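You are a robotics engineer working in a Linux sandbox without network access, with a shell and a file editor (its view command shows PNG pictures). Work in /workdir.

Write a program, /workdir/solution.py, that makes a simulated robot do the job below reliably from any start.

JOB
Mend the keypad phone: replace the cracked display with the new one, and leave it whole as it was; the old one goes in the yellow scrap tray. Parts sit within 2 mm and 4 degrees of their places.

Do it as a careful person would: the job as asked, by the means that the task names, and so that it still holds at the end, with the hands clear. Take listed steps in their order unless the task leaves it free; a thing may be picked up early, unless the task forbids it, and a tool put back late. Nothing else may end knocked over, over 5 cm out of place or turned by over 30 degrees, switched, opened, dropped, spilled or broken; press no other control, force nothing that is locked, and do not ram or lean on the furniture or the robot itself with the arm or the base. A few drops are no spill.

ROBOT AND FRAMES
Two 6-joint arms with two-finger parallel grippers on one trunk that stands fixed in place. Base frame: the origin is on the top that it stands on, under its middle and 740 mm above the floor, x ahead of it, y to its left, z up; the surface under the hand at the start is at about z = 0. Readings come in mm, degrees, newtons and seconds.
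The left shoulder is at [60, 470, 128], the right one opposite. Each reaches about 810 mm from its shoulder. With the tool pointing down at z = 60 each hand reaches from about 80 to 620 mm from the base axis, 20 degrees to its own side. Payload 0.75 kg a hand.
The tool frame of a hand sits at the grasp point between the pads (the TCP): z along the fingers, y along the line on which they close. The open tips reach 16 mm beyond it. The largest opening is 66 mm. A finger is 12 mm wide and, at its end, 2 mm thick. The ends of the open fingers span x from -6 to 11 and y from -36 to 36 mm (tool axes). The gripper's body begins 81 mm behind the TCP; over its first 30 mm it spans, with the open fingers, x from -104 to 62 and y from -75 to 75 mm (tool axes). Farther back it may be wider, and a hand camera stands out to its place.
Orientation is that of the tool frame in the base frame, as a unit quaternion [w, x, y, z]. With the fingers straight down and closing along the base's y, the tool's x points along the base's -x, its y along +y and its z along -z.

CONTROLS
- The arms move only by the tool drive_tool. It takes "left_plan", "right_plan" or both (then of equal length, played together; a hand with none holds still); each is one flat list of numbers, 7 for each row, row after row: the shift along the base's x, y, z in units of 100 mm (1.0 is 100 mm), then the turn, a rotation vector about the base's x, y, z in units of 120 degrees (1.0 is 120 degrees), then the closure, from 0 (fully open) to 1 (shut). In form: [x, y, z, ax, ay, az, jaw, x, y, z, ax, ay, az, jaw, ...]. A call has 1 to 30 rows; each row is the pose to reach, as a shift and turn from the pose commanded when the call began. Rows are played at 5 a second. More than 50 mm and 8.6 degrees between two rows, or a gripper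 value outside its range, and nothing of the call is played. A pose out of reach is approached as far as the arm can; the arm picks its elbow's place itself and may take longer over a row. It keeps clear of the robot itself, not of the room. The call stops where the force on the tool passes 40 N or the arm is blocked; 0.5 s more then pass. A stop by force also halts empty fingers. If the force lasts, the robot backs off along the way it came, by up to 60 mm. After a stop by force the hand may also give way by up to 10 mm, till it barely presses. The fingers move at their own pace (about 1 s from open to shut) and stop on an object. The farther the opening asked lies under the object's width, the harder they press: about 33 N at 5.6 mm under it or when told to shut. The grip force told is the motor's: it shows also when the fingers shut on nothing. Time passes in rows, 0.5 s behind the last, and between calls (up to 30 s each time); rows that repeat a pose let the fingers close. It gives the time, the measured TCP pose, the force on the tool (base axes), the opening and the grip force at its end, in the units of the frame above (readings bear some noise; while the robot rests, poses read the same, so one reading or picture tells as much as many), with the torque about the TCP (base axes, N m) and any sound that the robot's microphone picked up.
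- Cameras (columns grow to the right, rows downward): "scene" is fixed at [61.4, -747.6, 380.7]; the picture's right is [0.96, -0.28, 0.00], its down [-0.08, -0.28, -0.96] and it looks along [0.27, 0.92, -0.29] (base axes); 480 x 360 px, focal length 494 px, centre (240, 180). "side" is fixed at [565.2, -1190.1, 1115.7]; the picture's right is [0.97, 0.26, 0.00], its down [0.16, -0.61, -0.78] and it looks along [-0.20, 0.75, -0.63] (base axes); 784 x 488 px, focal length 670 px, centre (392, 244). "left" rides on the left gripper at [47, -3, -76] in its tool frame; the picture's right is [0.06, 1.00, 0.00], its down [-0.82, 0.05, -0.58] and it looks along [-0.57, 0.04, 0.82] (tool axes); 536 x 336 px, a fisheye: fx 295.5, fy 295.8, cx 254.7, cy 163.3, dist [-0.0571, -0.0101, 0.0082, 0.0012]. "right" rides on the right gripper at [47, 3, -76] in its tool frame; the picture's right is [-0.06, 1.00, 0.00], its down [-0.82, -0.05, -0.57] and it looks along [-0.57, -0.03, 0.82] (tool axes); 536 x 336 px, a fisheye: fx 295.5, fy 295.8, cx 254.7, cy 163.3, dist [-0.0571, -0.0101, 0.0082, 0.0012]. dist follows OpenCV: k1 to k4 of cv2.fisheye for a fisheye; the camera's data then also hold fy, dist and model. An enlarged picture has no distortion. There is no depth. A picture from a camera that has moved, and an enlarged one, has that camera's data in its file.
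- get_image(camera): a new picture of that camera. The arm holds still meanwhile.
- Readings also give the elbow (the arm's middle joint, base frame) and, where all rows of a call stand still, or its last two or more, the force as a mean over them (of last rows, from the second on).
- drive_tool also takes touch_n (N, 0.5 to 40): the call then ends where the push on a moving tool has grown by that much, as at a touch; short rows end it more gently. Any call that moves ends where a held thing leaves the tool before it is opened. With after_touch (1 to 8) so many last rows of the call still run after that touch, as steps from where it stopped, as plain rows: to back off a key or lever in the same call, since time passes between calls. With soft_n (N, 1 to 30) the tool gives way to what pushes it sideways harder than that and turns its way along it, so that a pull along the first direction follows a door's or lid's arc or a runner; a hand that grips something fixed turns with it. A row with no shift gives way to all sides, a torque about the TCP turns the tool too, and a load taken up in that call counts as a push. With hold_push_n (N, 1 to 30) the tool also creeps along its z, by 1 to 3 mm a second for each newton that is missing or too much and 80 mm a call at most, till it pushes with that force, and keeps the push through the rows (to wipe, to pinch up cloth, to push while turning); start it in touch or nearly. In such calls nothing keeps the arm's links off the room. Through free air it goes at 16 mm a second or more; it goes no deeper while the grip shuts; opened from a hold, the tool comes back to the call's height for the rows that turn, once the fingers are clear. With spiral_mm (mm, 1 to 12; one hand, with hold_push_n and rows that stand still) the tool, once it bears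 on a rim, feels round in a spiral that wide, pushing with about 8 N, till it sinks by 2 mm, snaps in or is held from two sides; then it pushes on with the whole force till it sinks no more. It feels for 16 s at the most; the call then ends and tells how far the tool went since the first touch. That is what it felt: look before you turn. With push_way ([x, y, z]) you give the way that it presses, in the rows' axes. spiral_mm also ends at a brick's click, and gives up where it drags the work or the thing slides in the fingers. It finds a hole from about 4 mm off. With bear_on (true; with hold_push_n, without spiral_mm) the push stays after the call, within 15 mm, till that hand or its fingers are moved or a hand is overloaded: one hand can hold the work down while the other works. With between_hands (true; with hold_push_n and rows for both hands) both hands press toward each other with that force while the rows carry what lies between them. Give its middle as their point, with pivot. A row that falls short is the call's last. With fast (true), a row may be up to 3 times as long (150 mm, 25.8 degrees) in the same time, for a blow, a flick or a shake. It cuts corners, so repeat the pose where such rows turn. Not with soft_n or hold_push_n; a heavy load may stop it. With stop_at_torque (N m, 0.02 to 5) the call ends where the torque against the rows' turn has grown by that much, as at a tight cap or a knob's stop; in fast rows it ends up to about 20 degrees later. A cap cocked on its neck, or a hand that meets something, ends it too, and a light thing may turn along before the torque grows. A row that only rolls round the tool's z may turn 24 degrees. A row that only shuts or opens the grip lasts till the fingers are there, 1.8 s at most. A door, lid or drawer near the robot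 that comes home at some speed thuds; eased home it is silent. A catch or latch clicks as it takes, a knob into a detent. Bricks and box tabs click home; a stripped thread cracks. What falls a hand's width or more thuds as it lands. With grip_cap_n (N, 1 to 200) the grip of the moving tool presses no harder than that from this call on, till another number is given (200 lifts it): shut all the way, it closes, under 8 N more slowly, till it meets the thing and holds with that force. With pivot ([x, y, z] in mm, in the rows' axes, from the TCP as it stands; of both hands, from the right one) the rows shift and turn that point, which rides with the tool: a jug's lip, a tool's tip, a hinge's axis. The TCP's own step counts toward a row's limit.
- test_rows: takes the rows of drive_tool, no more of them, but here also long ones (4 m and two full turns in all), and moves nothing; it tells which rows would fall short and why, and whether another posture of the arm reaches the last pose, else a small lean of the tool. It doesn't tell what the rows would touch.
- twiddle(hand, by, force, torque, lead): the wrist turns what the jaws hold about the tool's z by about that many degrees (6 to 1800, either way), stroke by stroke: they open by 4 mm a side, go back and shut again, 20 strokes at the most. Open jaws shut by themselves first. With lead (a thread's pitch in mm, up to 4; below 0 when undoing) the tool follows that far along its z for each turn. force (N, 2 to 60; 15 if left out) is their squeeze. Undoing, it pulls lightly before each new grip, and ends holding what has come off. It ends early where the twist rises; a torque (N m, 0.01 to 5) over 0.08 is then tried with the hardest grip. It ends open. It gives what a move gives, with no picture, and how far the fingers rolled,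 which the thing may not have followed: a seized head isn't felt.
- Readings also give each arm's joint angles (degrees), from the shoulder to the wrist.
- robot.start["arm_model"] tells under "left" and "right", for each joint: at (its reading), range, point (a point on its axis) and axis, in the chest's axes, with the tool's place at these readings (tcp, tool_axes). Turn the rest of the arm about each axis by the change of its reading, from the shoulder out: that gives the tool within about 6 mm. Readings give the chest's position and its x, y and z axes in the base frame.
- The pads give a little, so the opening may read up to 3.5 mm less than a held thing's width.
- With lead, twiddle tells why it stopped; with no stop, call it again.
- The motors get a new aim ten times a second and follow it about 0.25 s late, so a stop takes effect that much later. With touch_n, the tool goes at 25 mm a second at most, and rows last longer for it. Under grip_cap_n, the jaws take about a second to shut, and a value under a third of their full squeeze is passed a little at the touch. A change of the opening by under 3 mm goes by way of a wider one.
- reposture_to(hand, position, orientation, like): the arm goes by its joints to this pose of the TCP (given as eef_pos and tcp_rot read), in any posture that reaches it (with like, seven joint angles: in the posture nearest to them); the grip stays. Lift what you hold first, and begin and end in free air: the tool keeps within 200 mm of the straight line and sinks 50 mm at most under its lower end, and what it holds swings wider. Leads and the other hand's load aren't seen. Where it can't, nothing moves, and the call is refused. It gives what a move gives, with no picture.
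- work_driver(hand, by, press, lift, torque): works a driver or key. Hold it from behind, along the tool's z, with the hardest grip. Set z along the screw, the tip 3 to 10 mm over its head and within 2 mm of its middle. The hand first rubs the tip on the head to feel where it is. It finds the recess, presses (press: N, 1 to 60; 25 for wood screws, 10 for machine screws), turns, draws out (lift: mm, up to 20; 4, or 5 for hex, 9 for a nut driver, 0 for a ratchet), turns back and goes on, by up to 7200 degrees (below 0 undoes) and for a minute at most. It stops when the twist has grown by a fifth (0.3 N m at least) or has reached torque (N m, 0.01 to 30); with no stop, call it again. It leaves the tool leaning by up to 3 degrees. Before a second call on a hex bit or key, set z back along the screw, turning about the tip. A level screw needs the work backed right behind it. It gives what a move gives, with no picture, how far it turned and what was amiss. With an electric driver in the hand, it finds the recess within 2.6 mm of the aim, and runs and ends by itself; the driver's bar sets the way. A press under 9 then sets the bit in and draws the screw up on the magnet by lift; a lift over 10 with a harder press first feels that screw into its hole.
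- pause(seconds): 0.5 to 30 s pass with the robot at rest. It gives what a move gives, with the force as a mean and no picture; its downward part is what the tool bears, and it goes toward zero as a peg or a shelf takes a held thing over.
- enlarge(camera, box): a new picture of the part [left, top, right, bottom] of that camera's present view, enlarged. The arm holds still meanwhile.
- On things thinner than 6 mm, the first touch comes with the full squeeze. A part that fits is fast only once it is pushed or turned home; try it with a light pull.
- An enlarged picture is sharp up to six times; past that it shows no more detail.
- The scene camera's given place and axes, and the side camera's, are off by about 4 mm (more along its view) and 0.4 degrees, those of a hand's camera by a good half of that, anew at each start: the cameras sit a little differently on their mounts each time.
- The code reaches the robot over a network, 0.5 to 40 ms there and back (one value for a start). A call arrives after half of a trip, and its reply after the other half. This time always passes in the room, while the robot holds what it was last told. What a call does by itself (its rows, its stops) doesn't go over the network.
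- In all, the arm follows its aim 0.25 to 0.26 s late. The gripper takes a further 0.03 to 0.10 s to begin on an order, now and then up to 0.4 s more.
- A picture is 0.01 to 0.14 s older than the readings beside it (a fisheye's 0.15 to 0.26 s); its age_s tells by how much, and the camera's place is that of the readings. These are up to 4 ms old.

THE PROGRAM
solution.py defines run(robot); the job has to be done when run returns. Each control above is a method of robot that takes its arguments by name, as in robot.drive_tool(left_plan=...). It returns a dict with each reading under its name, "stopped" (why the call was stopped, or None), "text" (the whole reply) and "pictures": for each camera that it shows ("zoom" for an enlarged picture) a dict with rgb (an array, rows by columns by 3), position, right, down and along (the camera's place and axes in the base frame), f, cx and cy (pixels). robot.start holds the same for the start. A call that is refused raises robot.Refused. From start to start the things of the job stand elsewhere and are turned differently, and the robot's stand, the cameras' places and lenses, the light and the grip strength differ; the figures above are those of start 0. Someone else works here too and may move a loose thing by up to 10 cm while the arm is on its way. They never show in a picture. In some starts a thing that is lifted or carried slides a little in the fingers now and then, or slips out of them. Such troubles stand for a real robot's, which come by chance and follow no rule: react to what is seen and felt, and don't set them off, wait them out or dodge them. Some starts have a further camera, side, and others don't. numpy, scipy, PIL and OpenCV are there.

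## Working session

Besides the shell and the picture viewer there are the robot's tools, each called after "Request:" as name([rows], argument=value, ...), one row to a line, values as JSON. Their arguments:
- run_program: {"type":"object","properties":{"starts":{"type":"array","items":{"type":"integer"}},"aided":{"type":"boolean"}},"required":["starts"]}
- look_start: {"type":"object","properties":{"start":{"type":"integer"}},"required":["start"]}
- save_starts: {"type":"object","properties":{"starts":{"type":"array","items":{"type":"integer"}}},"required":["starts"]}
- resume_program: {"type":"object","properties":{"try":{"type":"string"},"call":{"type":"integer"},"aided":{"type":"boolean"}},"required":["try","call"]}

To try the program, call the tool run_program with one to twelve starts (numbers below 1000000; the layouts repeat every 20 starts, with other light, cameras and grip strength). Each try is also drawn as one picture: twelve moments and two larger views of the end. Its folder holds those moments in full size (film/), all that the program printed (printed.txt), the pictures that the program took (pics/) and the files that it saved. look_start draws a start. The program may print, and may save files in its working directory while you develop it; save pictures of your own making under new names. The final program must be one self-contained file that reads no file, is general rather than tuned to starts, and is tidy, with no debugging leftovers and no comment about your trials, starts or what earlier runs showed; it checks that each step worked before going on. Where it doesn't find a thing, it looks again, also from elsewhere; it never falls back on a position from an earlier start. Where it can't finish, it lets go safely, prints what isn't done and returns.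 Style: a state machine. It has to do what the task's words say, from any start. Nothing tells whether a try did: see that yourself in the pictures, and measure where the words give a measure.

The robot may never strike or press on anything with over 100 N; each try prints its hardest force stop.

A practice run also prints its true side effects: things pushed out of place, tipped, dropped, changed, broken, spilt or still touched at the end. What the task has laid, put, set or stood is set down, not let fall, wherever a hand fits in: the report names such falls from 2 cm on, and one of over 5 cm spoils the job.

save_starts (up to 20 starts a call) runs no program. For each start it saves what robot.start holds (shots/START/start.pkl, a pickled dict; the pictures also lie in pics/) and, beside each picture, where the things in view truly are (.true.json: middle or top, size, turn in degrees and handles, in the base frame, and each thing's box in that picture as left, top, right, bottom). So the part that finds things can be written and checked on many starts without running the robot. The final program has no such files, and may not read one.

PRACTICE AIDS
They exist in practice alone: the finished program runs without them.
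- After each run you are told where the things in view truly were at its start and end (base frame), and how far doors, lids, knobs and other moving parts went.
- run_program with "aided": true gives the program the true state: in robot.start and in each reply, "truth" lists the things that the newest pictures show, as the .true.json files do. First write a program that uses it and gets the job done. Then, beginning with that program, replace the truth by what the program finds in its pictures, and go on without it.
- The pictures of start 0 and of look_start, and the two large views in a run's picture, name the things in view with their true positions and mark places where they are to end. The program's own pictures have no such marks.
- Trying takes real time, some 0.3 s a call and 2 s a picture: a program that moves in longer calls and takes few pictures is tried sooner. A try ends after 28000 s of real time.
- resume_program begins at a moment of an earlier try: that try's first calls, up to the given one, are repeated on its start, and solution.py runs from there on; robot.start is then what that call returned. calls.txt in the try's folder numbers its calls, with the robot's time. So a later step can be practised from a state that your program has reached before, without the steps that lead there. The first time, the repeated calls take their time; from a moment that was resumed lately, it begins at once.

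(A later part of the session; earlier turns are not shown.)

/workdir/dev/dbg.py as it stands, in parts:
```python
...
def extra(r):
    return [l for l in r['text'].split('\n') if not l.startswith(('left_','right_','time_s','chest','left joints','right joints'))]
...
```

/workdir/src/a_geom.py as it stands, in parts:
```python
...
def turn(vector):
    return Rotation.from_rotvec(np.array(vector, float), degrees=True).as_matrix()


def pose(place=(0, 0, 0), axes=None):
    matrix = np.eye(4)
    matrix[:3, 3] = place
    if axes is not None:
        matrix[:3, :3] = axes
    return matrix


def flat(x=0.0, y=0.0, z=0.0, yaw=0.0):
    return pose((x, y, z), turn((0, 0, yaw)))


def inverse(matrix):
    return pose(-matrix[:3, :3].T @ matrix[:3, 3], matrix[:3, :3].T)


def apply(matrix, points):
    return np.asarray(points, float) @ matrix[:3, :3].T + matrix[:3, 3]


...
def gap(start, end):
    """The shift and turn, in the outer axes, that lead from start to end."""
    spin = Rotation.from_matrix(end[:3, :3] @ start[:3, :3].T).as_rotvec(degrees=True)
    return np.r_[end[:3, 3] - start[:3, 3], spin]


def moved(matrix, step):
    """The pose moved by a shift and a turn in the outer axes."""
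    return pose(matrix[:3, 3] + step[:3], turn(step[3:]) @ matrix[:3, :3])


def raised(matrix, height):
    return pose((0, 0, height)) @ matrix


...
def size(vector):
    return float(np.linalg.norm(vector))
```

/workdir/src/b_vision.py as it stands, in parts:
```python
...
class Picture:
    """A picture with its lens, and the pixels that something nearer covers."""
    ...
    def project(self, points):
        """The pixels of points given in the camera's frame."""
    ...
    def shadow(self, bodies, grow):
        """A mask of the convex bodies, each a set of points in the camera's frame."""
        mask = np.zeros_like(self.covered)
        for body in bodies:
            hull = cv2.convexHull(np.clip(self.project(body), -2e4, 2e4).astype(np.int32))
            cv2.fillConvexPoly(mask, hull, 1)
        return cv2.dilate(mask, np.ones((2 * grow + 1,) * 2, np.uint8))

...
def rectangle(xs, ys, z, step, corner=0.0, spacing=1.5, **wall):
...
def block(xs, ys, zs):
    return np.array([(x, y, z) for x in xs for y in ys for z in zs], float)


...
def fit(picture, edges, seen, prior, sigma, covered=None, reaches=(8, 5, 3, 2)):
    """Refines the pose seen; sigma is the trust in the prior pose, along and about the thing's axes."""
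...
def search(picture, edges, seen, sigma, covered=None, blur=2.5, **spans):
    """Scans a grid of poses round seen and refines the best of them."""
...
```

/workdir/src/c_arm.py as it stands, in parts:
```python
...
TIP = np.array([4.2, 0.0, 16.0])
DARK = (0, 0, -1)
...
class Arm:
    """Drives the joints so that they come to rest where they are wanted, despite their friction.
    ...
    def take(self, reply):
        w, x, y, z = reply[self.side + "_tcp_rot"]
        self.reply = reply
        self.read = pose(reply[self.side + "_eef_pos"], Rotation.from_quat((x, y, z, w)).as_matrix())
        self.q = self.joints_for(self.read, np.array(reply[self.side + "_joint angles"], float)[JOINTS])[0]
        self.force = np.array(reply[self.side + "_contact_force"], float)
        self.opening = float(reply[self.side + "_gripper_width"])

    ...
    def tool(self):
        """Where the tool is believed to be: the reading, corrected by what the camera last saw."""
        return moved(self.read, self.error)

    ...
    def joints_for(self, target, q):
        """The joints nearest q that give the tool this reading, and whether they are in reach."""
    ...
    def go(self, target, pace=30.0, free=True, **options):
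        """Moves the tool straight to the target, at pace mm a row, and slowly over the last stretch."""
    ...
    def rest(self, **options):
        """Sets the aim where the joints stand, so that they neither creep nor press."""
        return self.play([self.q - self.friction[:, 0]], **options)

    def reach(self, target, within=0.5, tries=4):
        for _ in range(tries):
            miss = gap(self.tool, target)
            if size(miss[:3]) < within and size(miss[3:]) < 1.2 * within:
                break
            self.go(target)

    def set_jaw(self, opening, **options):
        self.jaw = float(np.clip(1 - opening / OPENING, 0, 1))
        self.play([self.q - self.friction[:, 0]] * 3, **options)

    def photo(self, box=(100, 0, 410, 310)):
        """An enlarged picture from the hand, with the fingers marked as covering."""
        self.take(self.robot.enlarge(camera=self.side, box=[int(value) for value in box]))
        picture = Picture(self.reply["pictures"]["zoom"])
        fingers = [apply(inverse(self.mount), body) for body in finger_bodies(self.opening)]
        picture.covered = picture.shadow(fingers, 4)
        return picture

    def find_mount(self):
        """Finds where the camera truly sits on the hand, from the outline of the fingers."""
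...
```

```bash
cd /workdir; cat src/c_arm.py dev/dbg.py dev/exp1.py
```

```text
# ---------------------------------------------------------------------------
# One arm: its joints, their friction, and the camera on its hand
# ---------------------------------------------------------------------------

JOINTS = [0, 1, 3, 4, 5, 6]
OPENING = 66.0
TIP = np.array([4.2, 0.0, 16.0])
DARK = (0, 0, -1)


def finger_edges(opening):
    sides = []
    for side in (1, -1):
        def at(x, y, z):
            return x, side * (opening / 2 + y), z
        sides.append(line(at(8.0, 0, 16), at(0.5, 0, 16), (0, 0, 1), DARK, 1.0)
                     + line(at(-2.5, 0.26, 12), at(-19.0, 5.0, -34), (-1, 0, 0), DARK, 2.0)
                     + line(at(9.3, 3.4, 12.5), at(14.4, 14.05, -12), (1, 0, 0), DARK, 1.8))
    return sides[0] + sides[1]


def finger_bodies(opening):
    corners = np.array([(9.3, 0, 16), (-1.1, 0, 16), (8.6, 2, 16), (-23, 6.1, -45),
                        (-23, 120, -45), (19, 120, -33), (18.8, 23.2, -33)])
    return [(corners + (0, opening / 2, 0)) * (1, side, 1) for side in (1, -1)]


class Arm:
    """Drives the joints so that they come to rest where they are wanted, despite their friction.

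    A joint that moved last in the direction s rests at its aim + sag - s * slack; both are learnt
    from every move.
    """

    def __init__(self, robot, side):
        self.robot, self.side = robot, side
        model, chest = robot.start["arm_model"][side], np.array(robot.start["chest position"], float)
        self.zero = np.array(model["at"], float)[JOINTS]
        self.limits = np.array(model["range"], float)[JOINTS]
        self.pivots = np.array(model["point"], float)[JOINTS] + chest
        self.axes = np.array(model["axis"], float)[JOINTS]
        self.axes /= np.linalg.norm(self.axes, axis=1)[:, None]
        self.home = pose(model["tcp"] + chest, Rotation.from_matrix(np.array(model["tool_axes"]).T).as_matrix())
        self.take(robot.start)
        self.aim, self.jaw = self.q.copy(), 0.0
        self.friction = np.c_[np.zeros(6), (0.3, 0.8, 0.6, 0.3, 0.25, 0.4)]
        self.doubt = np.tile(np.diag((1.0, 0.09)), (6, 1, 1))
        self.lens = Picture(robot.start["pictures"][side])
        self.mount = inverse(self.read) @ self.lens.camera
        self.error = np.zeros(6)

    def take(self, reply):
        w, x, y, z = reply[self.side + "_tcp_rot"]
        self.reply = reply
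        self.read = pose(reply[self.side + "_eef_pos"], Rotation.from_quat((x, y, z, w)).as_matrix())
        self.q = self.joints_for(self.read, np.array(reply[self.side + "_joint angles"], float)[JOINTS])[0]
        self.force = np.array(reply[self.side + "_contact_force"], float)
        self.opening = float(reply[self.side + "_gripper_width"])

    @property
    def tool(self):
        """Where the tool is believed to be: the reading, corrected by what the camera last saw."""
        return moved(self.read, self.error)

    def forward(self, q):
        chain, axes, pivots = np.eye(4), [], []
        for axis, pivot, spin in zip(self.axes, self.pivots, turn(self.axes * (q - self.zero)[:, None])):
            axes.append(chain[:3, :3] @ axis)
            pivots.append(apply(chain, pivot))
            chain = chain @ pose(pivot - spin @ pivot, spin)
        tool = chain @ self.home
        return tool, np.c_[np.radians(np.cross(axes, tool[:3, 3] - pivots)), axes].T

    def joints_for(self, target, q):
        """The joints nearest q that give the tool this reading, and whether they are in reach."""
        q = np.array(q, float)
        for _ in range(40):
            tool, slopes = self.forward(q)
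            miss = gap(tool, target)
            if np.abs(miss).max() < 1e-3:
                inside = np.all(q > self.limits[:, 0] + 3) and np.all(q < self.limits[:, 1] - 3)
                return q, bool(inside and q[2] > 22)
            step = np.linalg.solve(slopes.T @ slopes + 1e-4 * np.eye(6), slopes.T @ miss)
            q += step * min(1.0, 15 / np.abs(step).max())
        return q, False

    def play(self, aims, **options):
        """Plays joint aims as rows; steps too long for a row are divided."""
        fine, last = [], self.aim
        for aim in aims:
            step = gap(self.forward(last)[0], self.forward(aim)[0])
            count = int(max(size(step[:3]) / 42, size(step[3:]) / 7.5)) + 1
            fine += list(np.linspace(last, aim, count + 1)[1:])
            last = aim
        for first in range(0, len(fine), 30):
            start = self.forward(self.aim)[0]
            rows = [np.r_[gap(start, self.forward(aim)[0]) / ([100] * 3 + [120] * 3), self.jaw]
                    for aim in fine[first:first + 30]]
            self.take(self.robot.drive_tool(**{self.side + "_plan": np.concatenate(rows).tolist()}, **options))
            self.aim = fine[first + len(rows) - 1]
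            if self.reply["stopped"]:
                self.aim = self.q - self.friction[:, 0]
                self.doubt[:, 0, 0] = 1.0
                return False
        return True

    def learn(self, directions):
        for joint in np.flatnonzero(directions):
            row, doubt = np.array([1.0, -directions[joint]]), self.doubt[joint] + np.diag((0.002, 0.0002))
            gain = doubt @ row / (row @ doubt @ row + 0.04)
            self.friction[joint] += gain * (self.q[joint] - self.aim[joint] - row @ self.friction[joint])
            self.doubt[joint] = doubt - np.outer(gain, row @ doubt)

    def go(self, target, pace=30.0, free=True, **options):
        """Moves the tool straight to the target, at pace mm a row, and slowly over the last stretch."""
        goal = moved(target, -self.error)
        step = gap(self.read, goal)
        length = max(size(step[:3]), 4 * size(step[3:]))
        easing = [left for left in (12.0, 6.0, 3.0, 1.5) if left < min(length / 2, pace)] + [0.0]
        count = int((length - easing[0]) / pace) + 1
        marks = np.r_[np.linspace(0, length - easing[0], count + 1)[1:], length - np.array(easing[1:])]
        path = [self.q]
        for mark in marks:
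            q, reached = self.joints_for(moved(self.read, step * mark / max(length, 1e-9)), path[-1])
            if not reached:
                raise Trouble("a place is out of the arm's reach")
            path.append(q)
        sag, slack = self.friction.T
        path, directions = np.array(path), np.zeros(6)
        aims, anchor = [], path[0].copy()
        for q in path[1:]:
            going = np.abs(q - anchor) > 0.06
            directions = np.where(going, np.sign(q - anchor), directions)
            anchor = np.where(going, q, anchor)
            aims.append(q - sag + directions * slack)
        done = self.play(aims + aims[-1:], **options)
        if done and free:
            self.doubt[:, 0, 0] += (length / 400) ** 2
            self.learn(directions * ((self.q - path[0]) * directions > 0.3))
        return done

    def rest(self, **options):
        """Sets the aim where the joints stand, so that they neither creep nor press."""
        return self.play([self.q - self.friction[:, 0]], **options)

    def reach(self, target, within=0.5, tries=4):
        for _ in range(tries):
            miss = gap(self.tool, target)
            if size(miss[:3]) < within and size(miss[3:]) < 1.2 * within:
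                break
            self.go(target)

    def set_jaw(self, opening, **options):
        self.jaw = float(np.clip(1 - opening / OPENING, 0, 1))
        self.play([self.q - self.friction[:, 0]] * 3, **options)

    def photo(self, box=(100, 0, 410, 310)):
        """An enlarged picture from the hand, with the fingers marked as covering."""
        self.take(self.robot.enlarge(camera=self.side, box=[int(value) for value in box]))
        picture = Picture(self.reply["pictures"]["zoom"])
        fingers = [apply(inverse(self.mount), body) for body in finger_bodies(self.opening)]
        picture.covered = picture.shadow(fingers, 4)
        return picture

    def find_mount(self):
        """Finds where the camera truly sits on the hand, from the outline of the fingers."""
        picture = self.photo((100, 30, 410, 336))
        result = search(picture, finger_edges(self.opening), inverse(self.mount), (5, 5, 5, 0.3, 0.3, 0.3),
                        np.zeros_like(picture.covered), x=(9, 1), y=(9, 1), z=(10, 2))
        if result.share > 0.6:
            self.mount = inverse(result.seen)
        return result.share > 0.6


class Trouble(Exception):
    """Something that keeps the present step from being finished."""


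np.set_printoptions(precision=2, suppress=True, linewidth=200)
import pickle
def truth(r,names=('display','shell','cover','batter','board','frame','keypad','tray')):
    out=[]
    for t in r.get('truth',[]):
        if any(n in t['name'] for n in names) and not any(n in t['name'] for n in ('small','port','speaker','yellow')): out.append('%s %s y%g t%s'%(t['name'],[int(v) for v in t['centre']],t['yaw'],t.get('tilt')))
    print('     T:','; '.join(out))
def extra(r):
    return [l for l in r['text'].split('\n') if not l.startswith(('left_','right_','time_s','chest','left joints','right joints'))]
def overlay(picture,items,name=None,s=1):
    im=np.ascontiguousarray(np.clip(picture.rgb[:,:,::-1],0,255).astype(np.uint8))
    im=cv2.resize(im,None,fx=s,fy=s,interpolation=cv2.INTER_CUBIC)
    for it in items:
        edges,seen=it[:2]; cov=it[2] if len(it)>2 else None
        pts,pix,nor=trace(picture,edges,seen); vis=picture.shows(pix,cov); d,g=find_steps(picture,pix,nor,edges.step,2)
        for (x,y),v,dd,gg in zip(pix,vis,d,g):
            if v: cv2.circle(im,(int(((x+.5)*s-.5)*16),int(((y+.5)*s-.5)*16)),16,(0,255,0) if abs(dd)<.8 and gg>1.5 else (255,0,255),-1,cv2.LINE_AA,4)
    if name: cv2.imwrite(name,im)
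    return im
RED=(1,-1,0)
JIG=rectangle((-42,42),(-82,84),6,DARK,7,2.5,foot=0,bevel=1.0)
def hand(x,y,z,yaw=0,lean=0):
    return flat(x,y,z,yaw)@pose(axes=turn((lean,0,0))@np.array([[0,1,0],[1,0,0],[0,0,-1.]]))@pose(-TIP)
LOG=[]
def locate(A,J,wide=False,box=(100,0,410,310),bodies=()):
    pic=A.photo(box); seen=inverse(A.tool@A.mount)@J
    cov=pic.covered|pic.shadow([apply(seen,block((-29,29),(-62,62),(6,37)))]+[apply(inverse(A.mount),b) for b in bodies],3)
    if wide: f=search(pic,JIG,seen,(10,10,10,3,3,3),cov,blur=4,x=(24,2),y=(24,2),rz=(6,2))
    else: f=fit(pic,JIG,seen,seen,(3,3,3,1,1,1),cov,(12,8,5,3,2))
    e=gap(A.read,J@inverse(f.seen)@inverse(A.mount))
    print('jig',f.found,'%.2f'%f.share,'spread',f.spread,'err',e,'tip',apply(inverse(J)@moved(A.read,e),TIP))
    if f.share>.5: A.error=e
    LOG.append(dict(pic=A.reply['pictures']['zoom'],seen=f.seen,mount=A.mount,w=A.opening,J=J,read=A.read))
    return pic,f
def st(A,J,tag=''):
    print(tag,'t',A.reply['time_s'],'tip',apply(inverse(J)@A.tool,TIP),'F',A.force,'w',A.opening,'lag',A.q-A.aim-A.friction[:,0],extra(A.reply))
def run(robot):
    L=Arm(robot,'left'); R=Arm(robot,'right')
    C=[t['centre'] for t in robot.start['truth'] if t['name']=='battery cover'][0]; J=flat(C[0],C[1],0)
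    R.go(moved(R.read,np.r_[np.array([250,-330,250])-R.read[:3,3],0,0,0]))
    L.go(J@hand(0,100,150)); m0=L.mount; print('mount',L.find_mount(),gap(m0,L.mount))
    L.go(J@hand(0,60,90)); locate(L,J,True)
    for tgt in [(0,30,60),(0,0,50),(0,0,40),(0,0,27)]:
        L.reach(J@hand(*tgt)); locate(L,J); L.reach(J@hand(*tgt)); st(L,J); print(L.friction.T)
    L.set_jaw(0,grip_cap_n=30); st(L,J,'grip'); locate(L,J)
    for z in (29,31,33,35,37,40,45,55):
        L.go(J@hand(0,0,z),pace=2,free=False); st(L,J,'up'); truth(robot.enlarge(camera='scene',box=[190,200,310,290]))
    L.photo()
    L.go(J@hand(-95,60,55)); L.go(J@hand(-95,60,15)); st(L,J); L.go(J@hand(-95,60,0),pace=2,free=False); st(L,J); L.photo()
    L.set_jaw(66); L.go(J@hand(-95,60,60),pace=10)
    L.go(J@hand(0,60,90)); locate(L,J)
    pickle.dump(LOG,open('log.pkl','wb'))
```

```bash
cd /workdir; python3 - <<'E'
import re
s=open('src/c_arm.py').read()
s=s.replace('''        self.mount = inverse(self.read) @ self.lens.camera
''','''        self.mount = self.given_mount = inverse(self.read) @ self.lens.camera
''')
s=s.replace('''        self.take(self.robot.enlarge(camera=self.side, box=[int(value) for value in box]))
        picture = Picture(self.reply["pictures"]["zoom"])
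''','''        reply = self.robot.enlarge(camera=self.side, box=[int(value) for value in box])
        picture = Picture(reply["pictures"]["zoom"])
        self.read = picture.camera @ inverse(self.given_mount)
        self.q = self.joints_for(self.read, self.q)[0]
''')
open('src/c_arm.py','w').write(s)
s=open('dev/exp1.py').read()
s=s.replace("pic=A.reply['pictures']['zoom']","pic=pack(pic)")
open('dev/exp1.py','w').write(s)
s=open('dev/dbg.py').read()
s+='''
def pack(p):
    return dict(rgb=p.rgb.astype(np.uint8),f=p.focal[0],cx=p.centre[0]+.5,cy=p.centre[1]+.5,position=p.camera[:3,3],right=p.camera[:3,0],down=p.camera[:3,1],along=p.camera[:3,2])
'''
open('dev/dbg.py','w').write(s)
E
cat src/a_geom.py src/b_vision.py src/c_arm.py dev/dbg.py dev/exp1.py > solution.py; cat runs/006_start0/pics/*zoom*.json | head -60; cat dev/mont.py
```

```text
{"position": [146.8, -20.0, 185.1], "right": [0.0547, 0.9984, 0.0114], "down": [0.8134, -0.0511, 0.5794], "along": [0.5791, -0.0224, -0.815], "f": 598.2, "cx": 253.6, "cy": 284.5, "age_s": 0.222}{"position": [98.3, -16.9, 132.0], "right": [0.0615, 0.9979, 0.0214], "down": [0.5711, -0.0527, 0.8192], "along": [0.8186, -0.0381, -0.5732], "f": 600.1, "cx": 253.5, "cy": 274.0, "age_s": 0.231}{"position": [162.8, -77.9, 164.4], "right": [-0.4393, 0.8981, -0.0205], "down": [0.7407, 0.375, 0.5575], "along": [0.5085, 0.2297, -0.83], "f": 584.5, "cx": 224.0, "cy": 217.9, "age_s": 0.24}{"position": [203.8, -112.6, 183.9], "right": [-0.8345, 0.5506, 0.0223], "down": [0.4604, 0.6746, 0.5771], "along": [0.3027, 0.4919, -0.8163], "f": 594.2, "cx": 277.6, "cy": 297.7, "age_s": 0.225}{"position": [259.7, -137.7, 184.4], "right": [-0.998, 0.0588, 0.0246], "down": [0.0621, 0.8134, 0.5783], "along": [0.014, 0.5786, -0.8155], "f": 601.0, "cx": 269.6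, "cy": 276.6, "age_s": 0.244}{"position": [263.1, -78.5, 227.4], "right": [-0.9987, 0.0465, -0.018], "down": [0.04, 0.9625, 0.2684], "along": [0.0299, 0.2673, -0.9631], "f": 596.6, "cx": 243.1, "cy": 271.3, "age_s": 0.22}{"position": [259.4, -46.2, 241.2], "right": [-0.9976, 0.0563, -0.0385], "down": [0.0511, 0.9907, 0.1266], "along": [0.0453, 0.1243, -0.9912], "f": 597.3, "cx": 245.7, "cy": 279.3, "age_s": 0.239}{"position": [333.5, -107.8, 172.9], "right": [-0.8097, -0.5865, 0.0198], "down": [-0.4717, 0.6706, 0.5726], "along": [-0.349, 0.4543, -0.8196], "f": 600.7, "cx": 256.3, "cy": 260.5, "age_s": 0.248}{"position": [373.1, -44.7, 183.1], "right": [-0.2276, -0.9737, -0.0002], "down": [-0.7813, 0.1825, 0.597], "along": [-0.5812, 0.1361, -0.8023], "f": 592.3, "cx": 264.4, "cy": 302.7, "age_s": 0.233}{"position": [313.3, -311.2, 291.7], "right": [-0.9976, 0.0644, -0.0259], "down": [0.0548, 0.9591, 0.2778], "along": [0.0427, 0.2757, -0.9603], "f": 366.1, "cx": 253.5, "cy": 275.4, "age_s": 0.217}{"position": [181.8, -225.7, 206.2], "right": [0.062, 0.9977, -0.0289], "down": [0.8227, -0.0347, 0.5675], "along": [0.5653, -0.059, -0.8228], "f": 361.6, "cx": 242.3, "cy": 275.4, "age_s": 0.235}{"position": [144.2, -14.7, 172.5], "right": [-0.052, 0.9986, 0.0131], "down": [0.815, 0.0348, 0.5785], "along": [0.5772, 0.0408, -0.8156], "f": 584.8, "cx": 325.1, "cy": 247.1, "age_s": 0.206}{"position": [179.2, 53.4, 174.7], "right": [0.6596, 0.7516, -0.0018], "down": [0.6244, -0.5465, 0.5582], "along": [0.4185, -0.3693, -0.8298], "f": 600.4, "cx": 269.6, "cy": 258.0, "age_s": 0.201}{"position": [261.7, 95.5, 178.5], "right": [0.9972, 0.065, -0.038], "down": [0.0751, -0.8233, 0.5625], "along": [0.0053, -0.5638, -0.8259], "f": 600.4, "cx": 275.0, "cy": 257.8, "age_s": 0.21}{"position":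 [262.4, 37.6, 236.3], "right": [0.9986, 0.0465, 0.0254], "down": [0.0373, -0.9581, 0.2843], "along": [0.0375, -0.2829, -0.9584], "f": 593.3, "cx": 299.2, "cy": 295.5, "age_s": 0.209}{"position": [263.1, 29.7, 237.3], "right": [0.9986, 0.0454, 0.0263], "down": [0.0379, -0.9701, 0.2395], "along": [0.0364, -0.2381, -0.9706], "f": 592.9, "cx": 301.5, "cy": 287.3, "age_s": 0.218}{"position": [332.7, 68.2, 170.6], "right": [0.8041, -0.5939, -0.0265], "down": [-0.4751, -0.669, 0.5716], "along": [-0.3572, -0.447, -0.8201], "f": 599.7, "cx": 274.9, "cy": 255.3, "age_s": 0.203}{"position": [227.8, 266.3, 161.7], "right": [0.9988, 0.043, 0.0227], "down": [0.022, -0.816, 0.5777], "along": [0.0433, -0.5764, -0.8159], "f": 1069.5, "cx": 294.5, "cy": 320.9, "age_s": 0.189}{"position": [228.9, 206.1, 180.4], "right": [0.9977, 0.0578, 0.0333], "down": [0.0507, -0.9817, 0.1836], "along": [0.0434, -0.1815, -0.9824], "f": 1074.5, "cx": 302.9, "cy": 240.8, "age_s": 0.198}{"position": [137.0, 162.0, 150.3], "right": [-0.0641, 0.9974, 0.0343], "down": [0.8182, 0.0328, 0.5741], "along": [0.5714, 0.0648, -0.8181], "f": 1077.5, "cx": 290.6, "cy": 273.1, "age_s": 0.215}{"position": [59.7, 166.0, 118.1], "right": [-0.0447, 0.9983, -0.0388], "down": [0.4946, 0.0558, 0.8673], "along": [0.868, 0.0197, -0.4962], "f": 1074.5, "cx": 274.8, "cy": 301.1, "age_s": 0.201}import cv2,numpy as np,sys,glob
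def mont(fs,cols=3,out='v/a.png',W=None,rot=False,label=True):
    ims=[cv2.imread(f) if isinstance(f,str) else f for f in fs]
    if rot: ims=[im[::-1,::-1].copy() for im in ims]
    if W: ims=[cv2.resize(im,(W,int(im.shape[0]*W/im.shape[1])),interpolation=cv2.INTER_AREA if W<im.shape[1] else cv2.INTER_CUBIC) for im in ims]
    h=max(i.shape[0] for i in ims); w=max(i.shape[1] for i in ims)
    rows=(len(ims)+cols-1)//cols
    m=np.zeros((rows*h,cols*w,3),np.uint8)
    for k,im in enumerate(ims):
        r,c=divmod(k,cols); m[r*h:r*h+im.shape[0],c*w:c*w+im.shape[1]]=im
        if label and isinstance(fs[k],str): cv2.putText(m,fs[k].split('/')[-1][:-4],(c*w+3,r*h+14),0,0.5,(0,255,255),1)
    cv2.imwrite(out,m)
if __name__=='__main__':
    import argparse
    ap=argparse.ArgumentParser(); ap.add_argument('f',nargs='+'); ap.add_argument('-c',type=int,default=3); ap.add_argument('-o',default='v/a.png'); ap.add_argument('-w',type=int); ap.add_argument('-r',action='store_true')
    a=ap.parse_args(); mont(a.f,a.c,a.o,a.w,a.r)
```

Request:
run_program(starts=[0], aided=true)

```text
start 0: the program ran to its end; ended at 64 s after 65 calls; force stops 0; side effects: none; picture: runs/012_start0/film.png
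truly, at the start (base frame, mm): new display middle [233.0, 170.0, 14.0], turned -90.0 degrees; front shell middle [263.0, -20.0, 24.0], turned -90.0 degrees; battery cover middle [263.0, -20.0, 29.0], turned -90.0 degrees; yellow scrap tray top [368.0, 195.0, 4.0], turned 90.0 degrees; scrap tray middle [368.0, 195.0, 12.0], turned -90.0 degrees; leaflet middle [580.0, -48.0, 133.0], turned -86.0 degrees; wide camera middle [335.0, -435.0, 15.0], turned -90.0 degrees; loudspeaker middle [279.0, -435.0, 15.0], turned -90.0 degrees; card reader middle [391.0, -435.0, 15.0], turned -90.0 degrees; headphone socket middle [223.0, -435.0, 16.0], turned -90.0 degrees; zoom camera middle [335.0, -493.0, 15.0], turned -90.0 degrees; camera bezel middle [391.0, -493.0, 15.0], turned -90.0 degrees; vibration motor middle [279.0, -493.0, 15.0], turned -90.0 degrees; small parts board middle [316.0, -493.0, 7.0], turned -90.0 degrees
truly, at the end (base frame, mm): new display middle [233.0, 170.0, 14.0], turned -90.0 degrees; circuit board middle [263.0, -20.0, 29.0], turned -90.0 degrees; block battery middle [263.0, -40.0, 31.0], turned -90.0 degrees; front shell middle [263.0, -20.0, 24.0], turned -90.0 degrees; battery frame middle [263.0, -38.0, 30.0], turned -90.0 degrees; battery cover middle [167.0, 40.0, 7.0], turned -90.0 degrees; yellow scrap tray top [368.0, 195.0, 4.0], turned 90.0 degrees; scrap tray middle [368.0, 195.0, 12.0], turned -90.0 degrees; headphone socket middle [223.0, -435.0, 16.0], turned -90.0 degrees; loudspeaker middle [279.0, -435.0, 15.0], turned -90.0 degrees; wide camera middle [335.0, -435.0, 15.0], turned -90.0 degrees; earpiece middle [223.0, -493.0, 15.0], turned -90.0 degrees; vibration motor middle [279.0, -493.0, 15.0], turned -90.0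 degrees; card reader middle [391.0, -435.0, 15.0], turned -90.0 degrees; zoom camera middle [335.0, -493.0, 15.0], turned -90.0 degrees; small parts board middle [316.0, -493.0, 7.0], turned -90.0 degrees
ver [263, -20, 32] y-90 t0; scrap tray [368, 195, 12] y-90 t0
up t 43.8 tip [ 0.86  0.42 31.51] F [-0.7  1.  -1.1] w 46.8 lag [-0.11 -0.01  0.57 -0.04 -0.3  -0.53] []
     T: new display [233, 170, 14] y-90 t0; keypad [263, -45, 24] y-90 t0; front shell [263, -20, 24] y-90 t0; battery cover [263, -19, 34] y-90 t0; scrap tray [368, 195, 12] y-90 t0
up t 45.1 tip [-0.25 -1.52 35.07] F [ 1.8 -2.5 -2.3] w 46.8 lag [-0.2   0.5   0.75 -0.11 -0.78 -0.26] []
     T: new display [233, 170, 14] y-90 t0; keypad [263, -45, 24] y-90 t0; circuit board [263, -20, 29] y-90 t0; front shell [263, -20, 24] y-90 t0; battery cover [262, -21, 37] y-90 t1; scrap tray [368, 195, 12] y-90 t0
up t 46.3 tip [-0.54 -0.18 35.01] F [-1.7  3.1  0. ] w 46.8 lag [ 0.38 -0.74  0.61 -0.05 -0.37  0.36] []
     T: new display [233, 170, 14] y-90 t0; keypad [263, -45, 24] y-90 t0; circuit board [263, -20, 29] y-90 t0; front shell [263, -20, 24] y-90 t0; battery cover [261, -20, 37] y-90 t0; scrap tray [368, 195, 12] y-90 t0
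up t 47.6 tip [-0.41 -0.41 38.6 ] F [ 0.4 -1.4 -2.1] w 46.8 lag [ 0.07  0.72  0.62 -0.03 -0.42 -0.06] []
     T: new display [233, 170, 14] y-90 t0; keypad [263, -45, 24] y-90 t0; circuit board [263, -20, 29] y-90 t0; front shell [263, -20, 24] y-90 t0; battery frame [263, -38, 30] y-90 t0; battery cover [261, -20, 41] y-90 t0; scrap tray [368, 195, 12] y-90 t0
up t 49.1 tip [-0.62 -0.21 44.7 ] F [ 1.1 -1.8 -1.3] w 46.8 lag [ 0.41  0.6   0.62 -0.03 -0.29  0.03] []
     T: new display [233, 170, 14] y-90 t0; keypad [263, -45, 24] y-90 t0; circuit board [263, -20, 29] y-90 t0; block battery [263, -40, 31] y-90 t0; front shell [263, -20, 24] y-90 t0; battery frame [263, -38, 30] y-90 t0; battery cover [261, -20, 47] y-90 t0; scrap tray [368, 195, 12] y-90 t0
up t 51.0 tip [-0.32 -0.11 53.5 ] F [ 0.6 -1.7 -2.3] w 46.8 lag [ 0.37  0.65  0.77 -0.03 -0.49 -0.  ] []
     T: new display [233, 170, 14] y-90 t0; keypad [263, -45, 24] y-90 t0; circuit board [263, -20, 29] y-90 t0; block battery [263, -40, 31] y-90 t0; front shell [263, -20, 24] y-90 t0; battery frame [263, -38, 30] y-90 t0; battery cover [261, -20, 56] y-90 t0; scrap tray [368, 195, 12] y-90 t0
 t 55.2 tip [-95.54  61.17  16.1 ] F [-0.6  0.1  1.6] w 46.8 lag [ 0.34 -0.91 -0.01 -0.   -0.23 -0.43] []
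 t 57.8 tip [-95.59  59.97   4.69] F [-0.7  2.4 11.7] w 46.8 lag [-0.02 -1.36 -0.3   0.29  0.34 -0.58] []
jig 144 0.88 spread [0.06 0.09 0.14 0.15 0.6  0.04] err [ 0.95  1.15 -1.8   0.29  1.32  1.26] tip [-1.29 58.97 87.53]
```

```bash
cd /workdir; cut -c1-220 runs/012_start0/printed.txt | grep -v '^     T' | head -60; ls runs/012_start0/pics | tr '\n' ' '
```

```text
mount True [-4.25 -0.82  1.78 -0.05 -0.45 -0.36]
jig 139 0.84 spread [0.06 0.11 0.14 0.15 0.61 0.04] err [ 0.89  0.68 -1.51  0.28  1.32  1.14] tip [-3.99 60.5  89.29]
jig 122 1.00 spread [0.1  0.79 0.12 0.13 0.83 0.04] err [ 1.08  0.95 -1.38  0.48  1.22  1.3 ] tip [-1.61 30.28 60.05]
 t 18.2 tip [ 0.19 28.76 59.5 ] F [ 1.  -0.6 -0.2] w 66.0 lag [ 0.01  0.02  0.46  0.06 -0.42 -0.21] []
[[-0.52  0.68  0.05  0.97  0.54 -0.49]
 [ 0.33  0.76  0.39  0.09  0.02  0.37]]
jig 99 1.00 spread [0.08 0.47 0.1  0.15 0.56 0.05] err [ 0.68  2.02 -2.43  0.58  1.26  1.23] tip [-1.24  0.18 49.74]
 t 26.3 tip [ 0.42  0.03 49.57] F [-1.5  2.4 -1.2] w 66.0 lag [ 0.    0.02  0.44 -0.12 -0.13  0.33] []
[[-0.48  0.71  0.05  0.97  0.53 -0.47]
 [ 0.33  0.76  0.39  0.09  0.02  0.37]]
jig 50 1.00 spread [0.2  1.68 0.55 0.78 0.98 0.24] err [ 0.91  1.65 -1.58  0.58  1.28  1.23] tip [-0.95 -1.06 39.67]
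 t 33.9 tip [ 0.15 -0.2  39.41] F [ 0.4 -0.9 -1. ] w 66.0 lag [ 0.01 -0.07  0.56  0.03 -0.31 -0.4 ] []
[[-0.48  0.69  0.2   1.04  0.39 -0.44]
 [ 0.33  0.76  0.31  0.06 -0.04  0.36]]
jig 39 1.00 spread [0.71 2.26 2.18 0.9  0.99 0.3 ] err [ 1.14  1.54 -1.56  0.58  1.28  1.28] tip [-1.2   0.16 26.48]
 t 39.1 tip [ 0.06  0.06 26.75] F [ 0.9 -3.1 -0.4] w 66.0 lag [ 0.34  0.84 -0.09 -0.05  0.02 -0.16] []
[[-0.48  0.63  0.31  1.04  0.32 -0.44]
 [ 0.33  0.77  0.27  0.06 -0.08  0.36]]
grip t 40.7 tip [ 1.08 -0.21 26.73] F [ 1.4 -3.3  0.4] w 46.8 lag [-0.1  -0.08  0.14  0.02 -0.32 -0.1 ] []
jig 24 1.00 spread [0.76 2.33 2.26 0.9  0.99 0.32] err [ 1.25  1.54 -1.59  0.57  1.28  1.24] tip [ 0.05 -0.29 27.02]
up t 41.6 tip [ 1.03 -0.45 29.39] F [ 2.2 -3.1 -2.2] w 46.8 lag [-0.04  0.58  0.53 -0.12 -0.39 -0.43] ['heard: pop']
up t 42.5 tip [ 0.9  -0.13 29.5 ] F [-0.4  0.9  0.1] w 46.8 lag [-0.06 -0.83  0.69 -0.14 -0.56 -0.09] []
up t 43.8 tip [ 0.86  0.42 31.51] F [-0.7  1.  -1.1] w 46.8 lag [-0.11 -0.01  0.57 -0.04 -0.3  -0.53] []
up t 45.1 tip [-0.25 -1.52 35.07] F [ 1.8 -2.5 -2.3] w 46.8 lag [-0.2   0.5   0.75 -0.11 -0.78 -0.26] []
up t 46.3 tip [-0.54 -0.18 35.01] F [-1.7  3.1  0. ] w 46.8 lag [ 0.38 -0.74  0.61 -0.05 -0.37  0.36] []
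up t 47.6 tip [-0.41 -0.41 38.6 ] F [ 0.4 -1.4 -2.1] w 46.8 lag [ 0.07  0.72  0.62 -0.03 -0.42 -0.06] []
up t 49.1 tip [-0.62 -0.21 44.7 ] F [ 1.1 -1.8 -1.3] w 46.8 lag [ 0.41  0.6   0.62 -0.03 -0.29  0.03] []
up t 51.0 tip [-0.32 -0.11 53.5 ] F [ 0.6 -1.7 -2.3] w 46.8 lag [ 0.37  0.65  0.77 -0.03 -0.49 -0.  ] []
 t 55.2 tip [-95.54  61.17  16.1 ] F [-0.6  0.1  1.6] w 46.8 lag [ 0.34 -0.91 -0.01 -0.   -0.23 -0.43] []
 t 57.8 tip [-95.59  59.97   4.69] F [-0.7  2.4 11.7] w 46.8 lag [-0.02 -1.36 -0.3   0.29  0.34 -0.58] []
jig 144 0.88 spread [0.06 0.09 0.14 0.15 0.6  0.04] err [ 0.95  1.15 -1.8   0.29  1.32  1.26] tip [-1.29 58.97 87.53]
000_left.json 000_left.png 000_right.json 000_right.png 000_scene.json 000_scene.png 000_side.json 000_side.png 004_zoom.json 004_zoom.png 006_zoom.json 006_zoom.png 012_zoom.json 012_zoom.png 022_zoom.json 022_zoom.png 033_zoom.json 033_zoom.png 043_zoom.json 043_zoom.png 047_zoom.json 047_zoom.png 049_zoom.json 049_zoom.png 051_zoom.json 051_zoom.png 053_zoom.json 053_zoom.png 055_zoom.json 055_zoom.png 058_zoom.json 058_zoom.png 060_zoom.json 060_zoom.png 062_zoom.json 062_zoom.png 064_zoom.json 064_zoom.png 065_zoom.json 065_zoom.png 070_zoom.json 070_zoom.png 075_zoom.json 075_zoom.png 
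```

View /workdir/runs/012_start0/film.png

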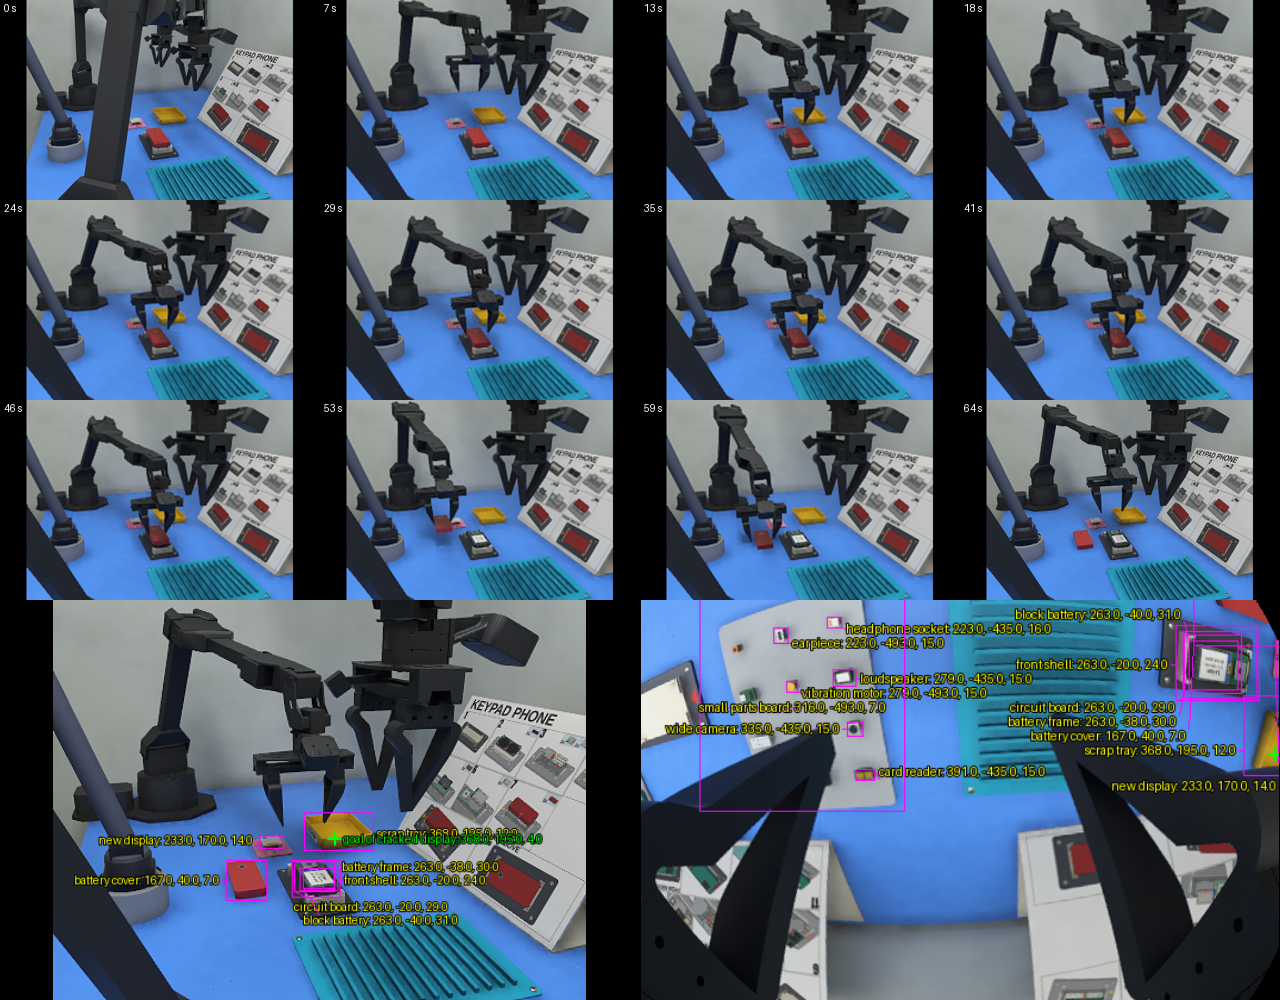

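```bash
cd /workdir; P=runs/012_start0/pics; python3 dev/mont.py -r -c 3 -w 480 $P/006_zoom.png $P/022_zoom.png $P/047_zoom.png $P/065_zoom.png $P/070_zoom.png $P/075_zoom.png
```

```text
(no output)
```

View /workdir/v/a.png

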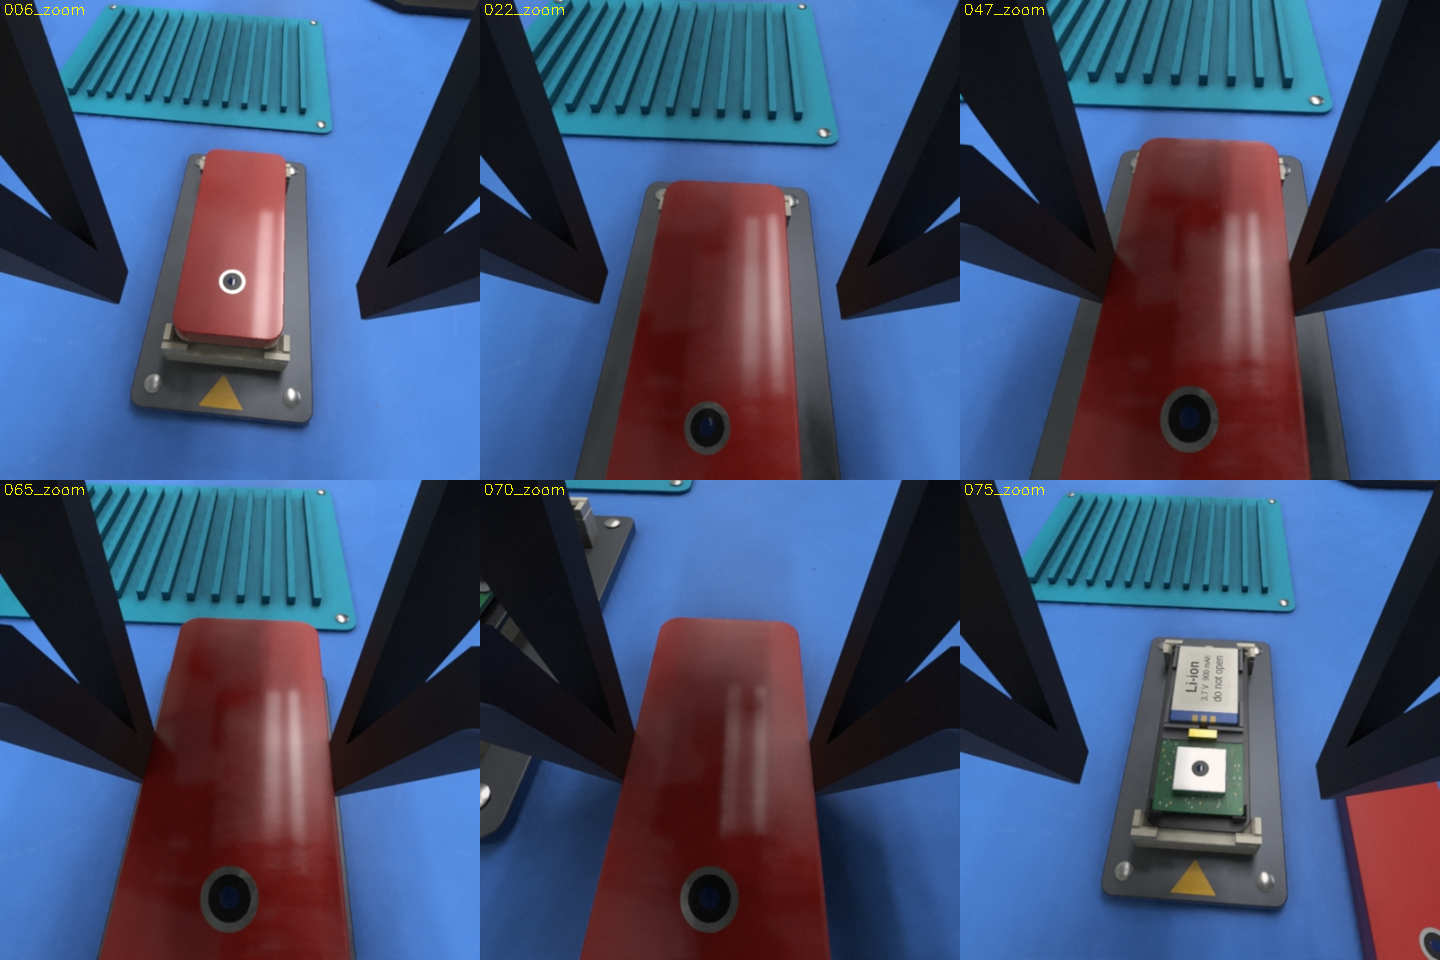

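```bash
cd /workdir; tail -5 runs/012_start0/calls.txt | cut -c1-200; cat >> dev/dbg.py <<'E'
RED=(1,-1,0)
JIG=rectangle((-42,42),(-82,84),6,DARK,7,2.5,foot=0,bevel=1.0)
def hand(x,y,z,yaw=0,lean=0):
    return flat(x,y,z,yaw)@pose(axes=turn((lean,0,0))@np.array([[0,1,0],[1,0,0],[0,0,-1.]]))@pose(-TIP)
LOG=[]
def locate(A,J,wide=False,box=(100,0,410,310),bodies=(),tag='',quiet=False):
    pic=A.photo(box); seen=inverse(A.tool@A.mount)@J
    cov=pic.covered|pic.shadow([apply(seen,block((-29,29),(-62,62),(6,37)))]+[apply(inverse(A.mount),b) for b in bodies],3)
    if wide: f=search(pic,JIG,seen,(10,10,10,3,3,3),cov,blur=4,x=(24,2),y=(24,2),rz=(6,2))
    else: f=fit(pic,JIG,seen,seen,(3,3,3,1,1,1),cov,(12,8,5,3,2))
    e=gap(A.read,J@inverse(f.seen)@inverse(A.mount))
    if not quiet: print('jig',tag,f.found,'%.2f'%f.share,'spread',f.spread,'err',e,'tip',apply(inverse(J)@moved(A.read,e),TIP))
    if f.share>.5: A.error=e
    LOG.append(dict(pic=pack(pic),seen=f.seen,mount=A.mount,w=A.opening,J=J,read=A.read,tag=tag))
    return pic,f
def st(A,J,tag=''):
    print(tag,'t',A.reply['time_s'],'tip',apply(inverse(J)@A.tool,TIP),'F',A.force,'w',A.opening,extra(A.reply))
def close(A,J,point,half,tag=''):
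    c=A.lens.project(apply(inverse(A.tool@A.mount)@J,point))
    pic=A.photo((c[0]-half,c[1]-half,c[0]+half,c[1]+half))
    LOG.append(dict(pic=pack(pic),seen=inverse(A.tool@A.mount)@J,mount=A.mount,w=A.opening,J=J,read=A.read,tag=tag+'_z'))
def viewpose(point,yaw,lean,dist):
    H=hand(0,0,0,yaw,lean); cam=apply(H,(47,-3,-76)); d=-cam/size(cam)
    return pose(np.array(point)-d*dist)@H
def survey(A,J,tag,views,targets,half=55):
    for k,(yaw,lean,dist) in enumerate(views):
        T=J@viewpose((0,0,28),yaw,lean,dist)
        try:
            A.go(raised(A.tool,40)); A.go(raised(T,40)); A.go(T); A.rest()
        except Trouble as e: print(e,yaw,lean); continue
        locate(A,J,True,(60,0,450,336),tag='%s%d'%(tag,k))
        for p in targets: close(A,J,p,half,'%s%d'%(tag,k))
def dump(): pickle.dump(LOG,open('log.pkl','wb'))
E
cat > dev/exp2.py <<'E'
def run(robot):
    L=Arm(robot,'left'); R=Arm(robot,'right')
    C=[t['centre'] for t in robot.start['truth'] if t['name']=='battery cover'][0]; J=flat(C[0],C[1],0)
    R.go(moved(R.read,np.r_[np.array([250,-330,250])-R.read[:3,3],0,0,0]))
    L.go(J@hand(0,100,150)); m0=L.mount; print('mount',L.find_mount(),gap(m0,L.mount))
    L.go(J@hand(0,60,90)); locate(L,J,True)
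    L.go(J@hand(0,0,50)); locate(L,J); L.reach(J@hand(0,0,27))
    L.set_jaw(0,grip_cap_n=30); st(L,J,'grip')
    L.go(J@hand(0,0,55),pace=4,free=False); st(L,J,'up')
    L.go(J@hand(130,20,55)); L.go(J@hand(130,20,12)); L.go(J@hand(130,20,3),pace=2,free=False); st(L,J)
    L.set_jaw(66); L.go(J@hand(130,20,80),pace=10); L.go(J@hand(0,60,90))
    survey(L,J,'open',[(0,25,60),(0,-10,60),(0,-30,80),(45,-10,70),(90,25,70),(90,-10,70),(90,-35,80),(135,-10,70),(-45,-10,70)],[(0,35,30),(0,0,30),(0,-35,30)],45)
    dump()
E
cat src/a_geom.py src/b_vision.py src/c_arm.py dev/dbg.py dev/exp2.py > solution.py
```

```text
61 57.8 s enlarge
62 58.9 s drive_tool
63 61.4 s drive_tool
64 63.5 s drive_tool
65 63.5 s enlarge
```

Request:
run_program(starts=[0], aided=true)

```text
start 0: the program ran to its end; ended at 81 s after 70 calls; force stops 0; side effects: none; picture: runs/013_start0/film.png
truly, at the start (base frame, mm): new display middle [233.0, 170.0, 14.0], turned -90.0 degrees; front shell middle [263.0, -20.0, 24.0], turned -90.0 degrees; battery cover middle [263.0, -20.0, 29.0], turned -90.0 degrees; yellow scrap tray top [368.0, 195.0, 4.0], turned 90.0 degrees; scrap tray middle [368.0, 195.0, 12.0], turned -90.0 degrees; leaflet middle [580.0, -48.0, 133.0], turned -86.0 degrees; wide camera middle [335.0, -435.0, 15.0], turned -90.0 degrees; loudspeaker middle [279.0, -435.0, 15.0], turned -90.0 degrees; card reader middle [391.0, -435.0, 15.0], turned -90.0 degrees; headphone socket middle [223.0, -435.0, 16.0], turned -90.0 degrees; zoom camera middle [335.0, -493.0, 15.0], turned -90.0 degrees; camera bezel middle [391.0, -493.0, 15.0], turned -90.0 degrees; vibration motor middle [279.0, -493.0, 15.0], turned -90.0 degrees; small parts board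 middle [316.0, -493.0, 7.0], turned -90.0 degrees
truly, at the end (base frame, mm): new display middle [233.0, 170.0, 14.0], turned -90.0 degrees; circuit board middle [263.0, -20.0, 29.0], turned -90.0 degrees; block battery middle [263.0, -40.0, 31.0], turned -90.0 degrees; front shell middle [263.0, -20.0, 24.0], turned -90.0 degrees; battery frame middle [263.0, -38.0, 30.0], turned -90.0 degrees; battery cover middle [393.0, 0.0, 7.0], turned -90.0 degrees; yellow scrap tray top [368.0, 195.0, 4.0], turned 90.0 degrees; scrap tray middle [368.0, 195.0, 12.0], turned -90.0 degrees; headphone socket middle [223.0, -435.0, 16.0], turned -90.0 degrees; loudspeaker middle [279.0, -435.0, 15.0], turned -90.0 degrees; wide camera middle [335.0, -435.0, 15.0], turned -90.0 degrees; earpiece middle [223.0, -493.0, 15.0], turned -90.0 degrees; leaflet middle [580.0, -48.0, 133.0], turned -86.0 degrees; vibration motor middle [279.0, -493.0, 15.0], turned -90.0 degrees; card reader middle [391.0, -435.0, 15.0], turned -90.0 degrees; zoom camera middle [335.0, -493.0, 15.0], turned -90.0 degrees
mount True [-4.26 -0.82  1.78 -0.05 -0.44 -0.36]
jig  141 0.85 spread [0.06 0.09 0.13 0.15 0.54 0.04] err [ 0.62  0.74 -1.94  0.32  1.25  1.24] tip [-5.1  61.16 88.28]
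jig  87 1.00 spread [0.13 0.79 0.12 0.17 0.98 0.05] err [ 0.9   1.44 -1.46  0.51  1.17  1.22] tip [-3.51  1.17 49.13]
grip t 17.6 tip [ 0.7  -0.52 29.23] F [-0.6  1.4  0.2] w 46.8 []
up t 20.0 tip [-0.02  0.83 51.57] F [ 0.8 -1.4 -2. ] w 46.8 ['heard: pop']
 t 25.7 tip [130.63  20.12  10.64] F [-0.8  3.1  8.1] w 46.8 []
a place is out of the arm's reach 0 25
jig open1 120 0.74 spread [0.18 0.17 0.35 0.25 1.92 0.07] err [ 0.29 17.66 -2.18  0.45  0.84  1.29] tip [-5.04 49.33 80.33]
jig open2 82 0.72 spread [0.16 0.27 0.89 0.86 0.74 0.17] err [-7.14 22.73 -2.74  0.2  -4.23  1.3 ] tip [-10.9   69.39  75.  ]
jig open3 92 0.94 spread [0.16 0.26 1.39 1.41 0.97 0.15] err [ 1.35  1.04 -0.98  0.42  1.85  1.42] tip [-24.02   2.43  88.39]
a place is out of the arm's reach 90 25
jig open5 94 0.96 spread [0.13 0.52 0.33 1.03 0.79 0.35] err [-1.18  4.15 -0.74 -0.01  1.04  1.2 ] tip [-41.54  -1.15  88.88]
jig open6 103 0.99 spread [0.22 0.23 0.2  0.35 0.49 0.33] err [ 0.64  6.06 -2.64  0.01  1.12  1.44] tip [-67.94  -0.75  68.17]
a place is out of the arm's reach 135 -10
jig open8 84 0.70 spread [0.13 0.3  0.3  0.45 0.55 0.13] err [  1.44 -18.89 -16.8   11.89   2.86  -0.5 ] tip [25.48  8.18 72.99]
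```

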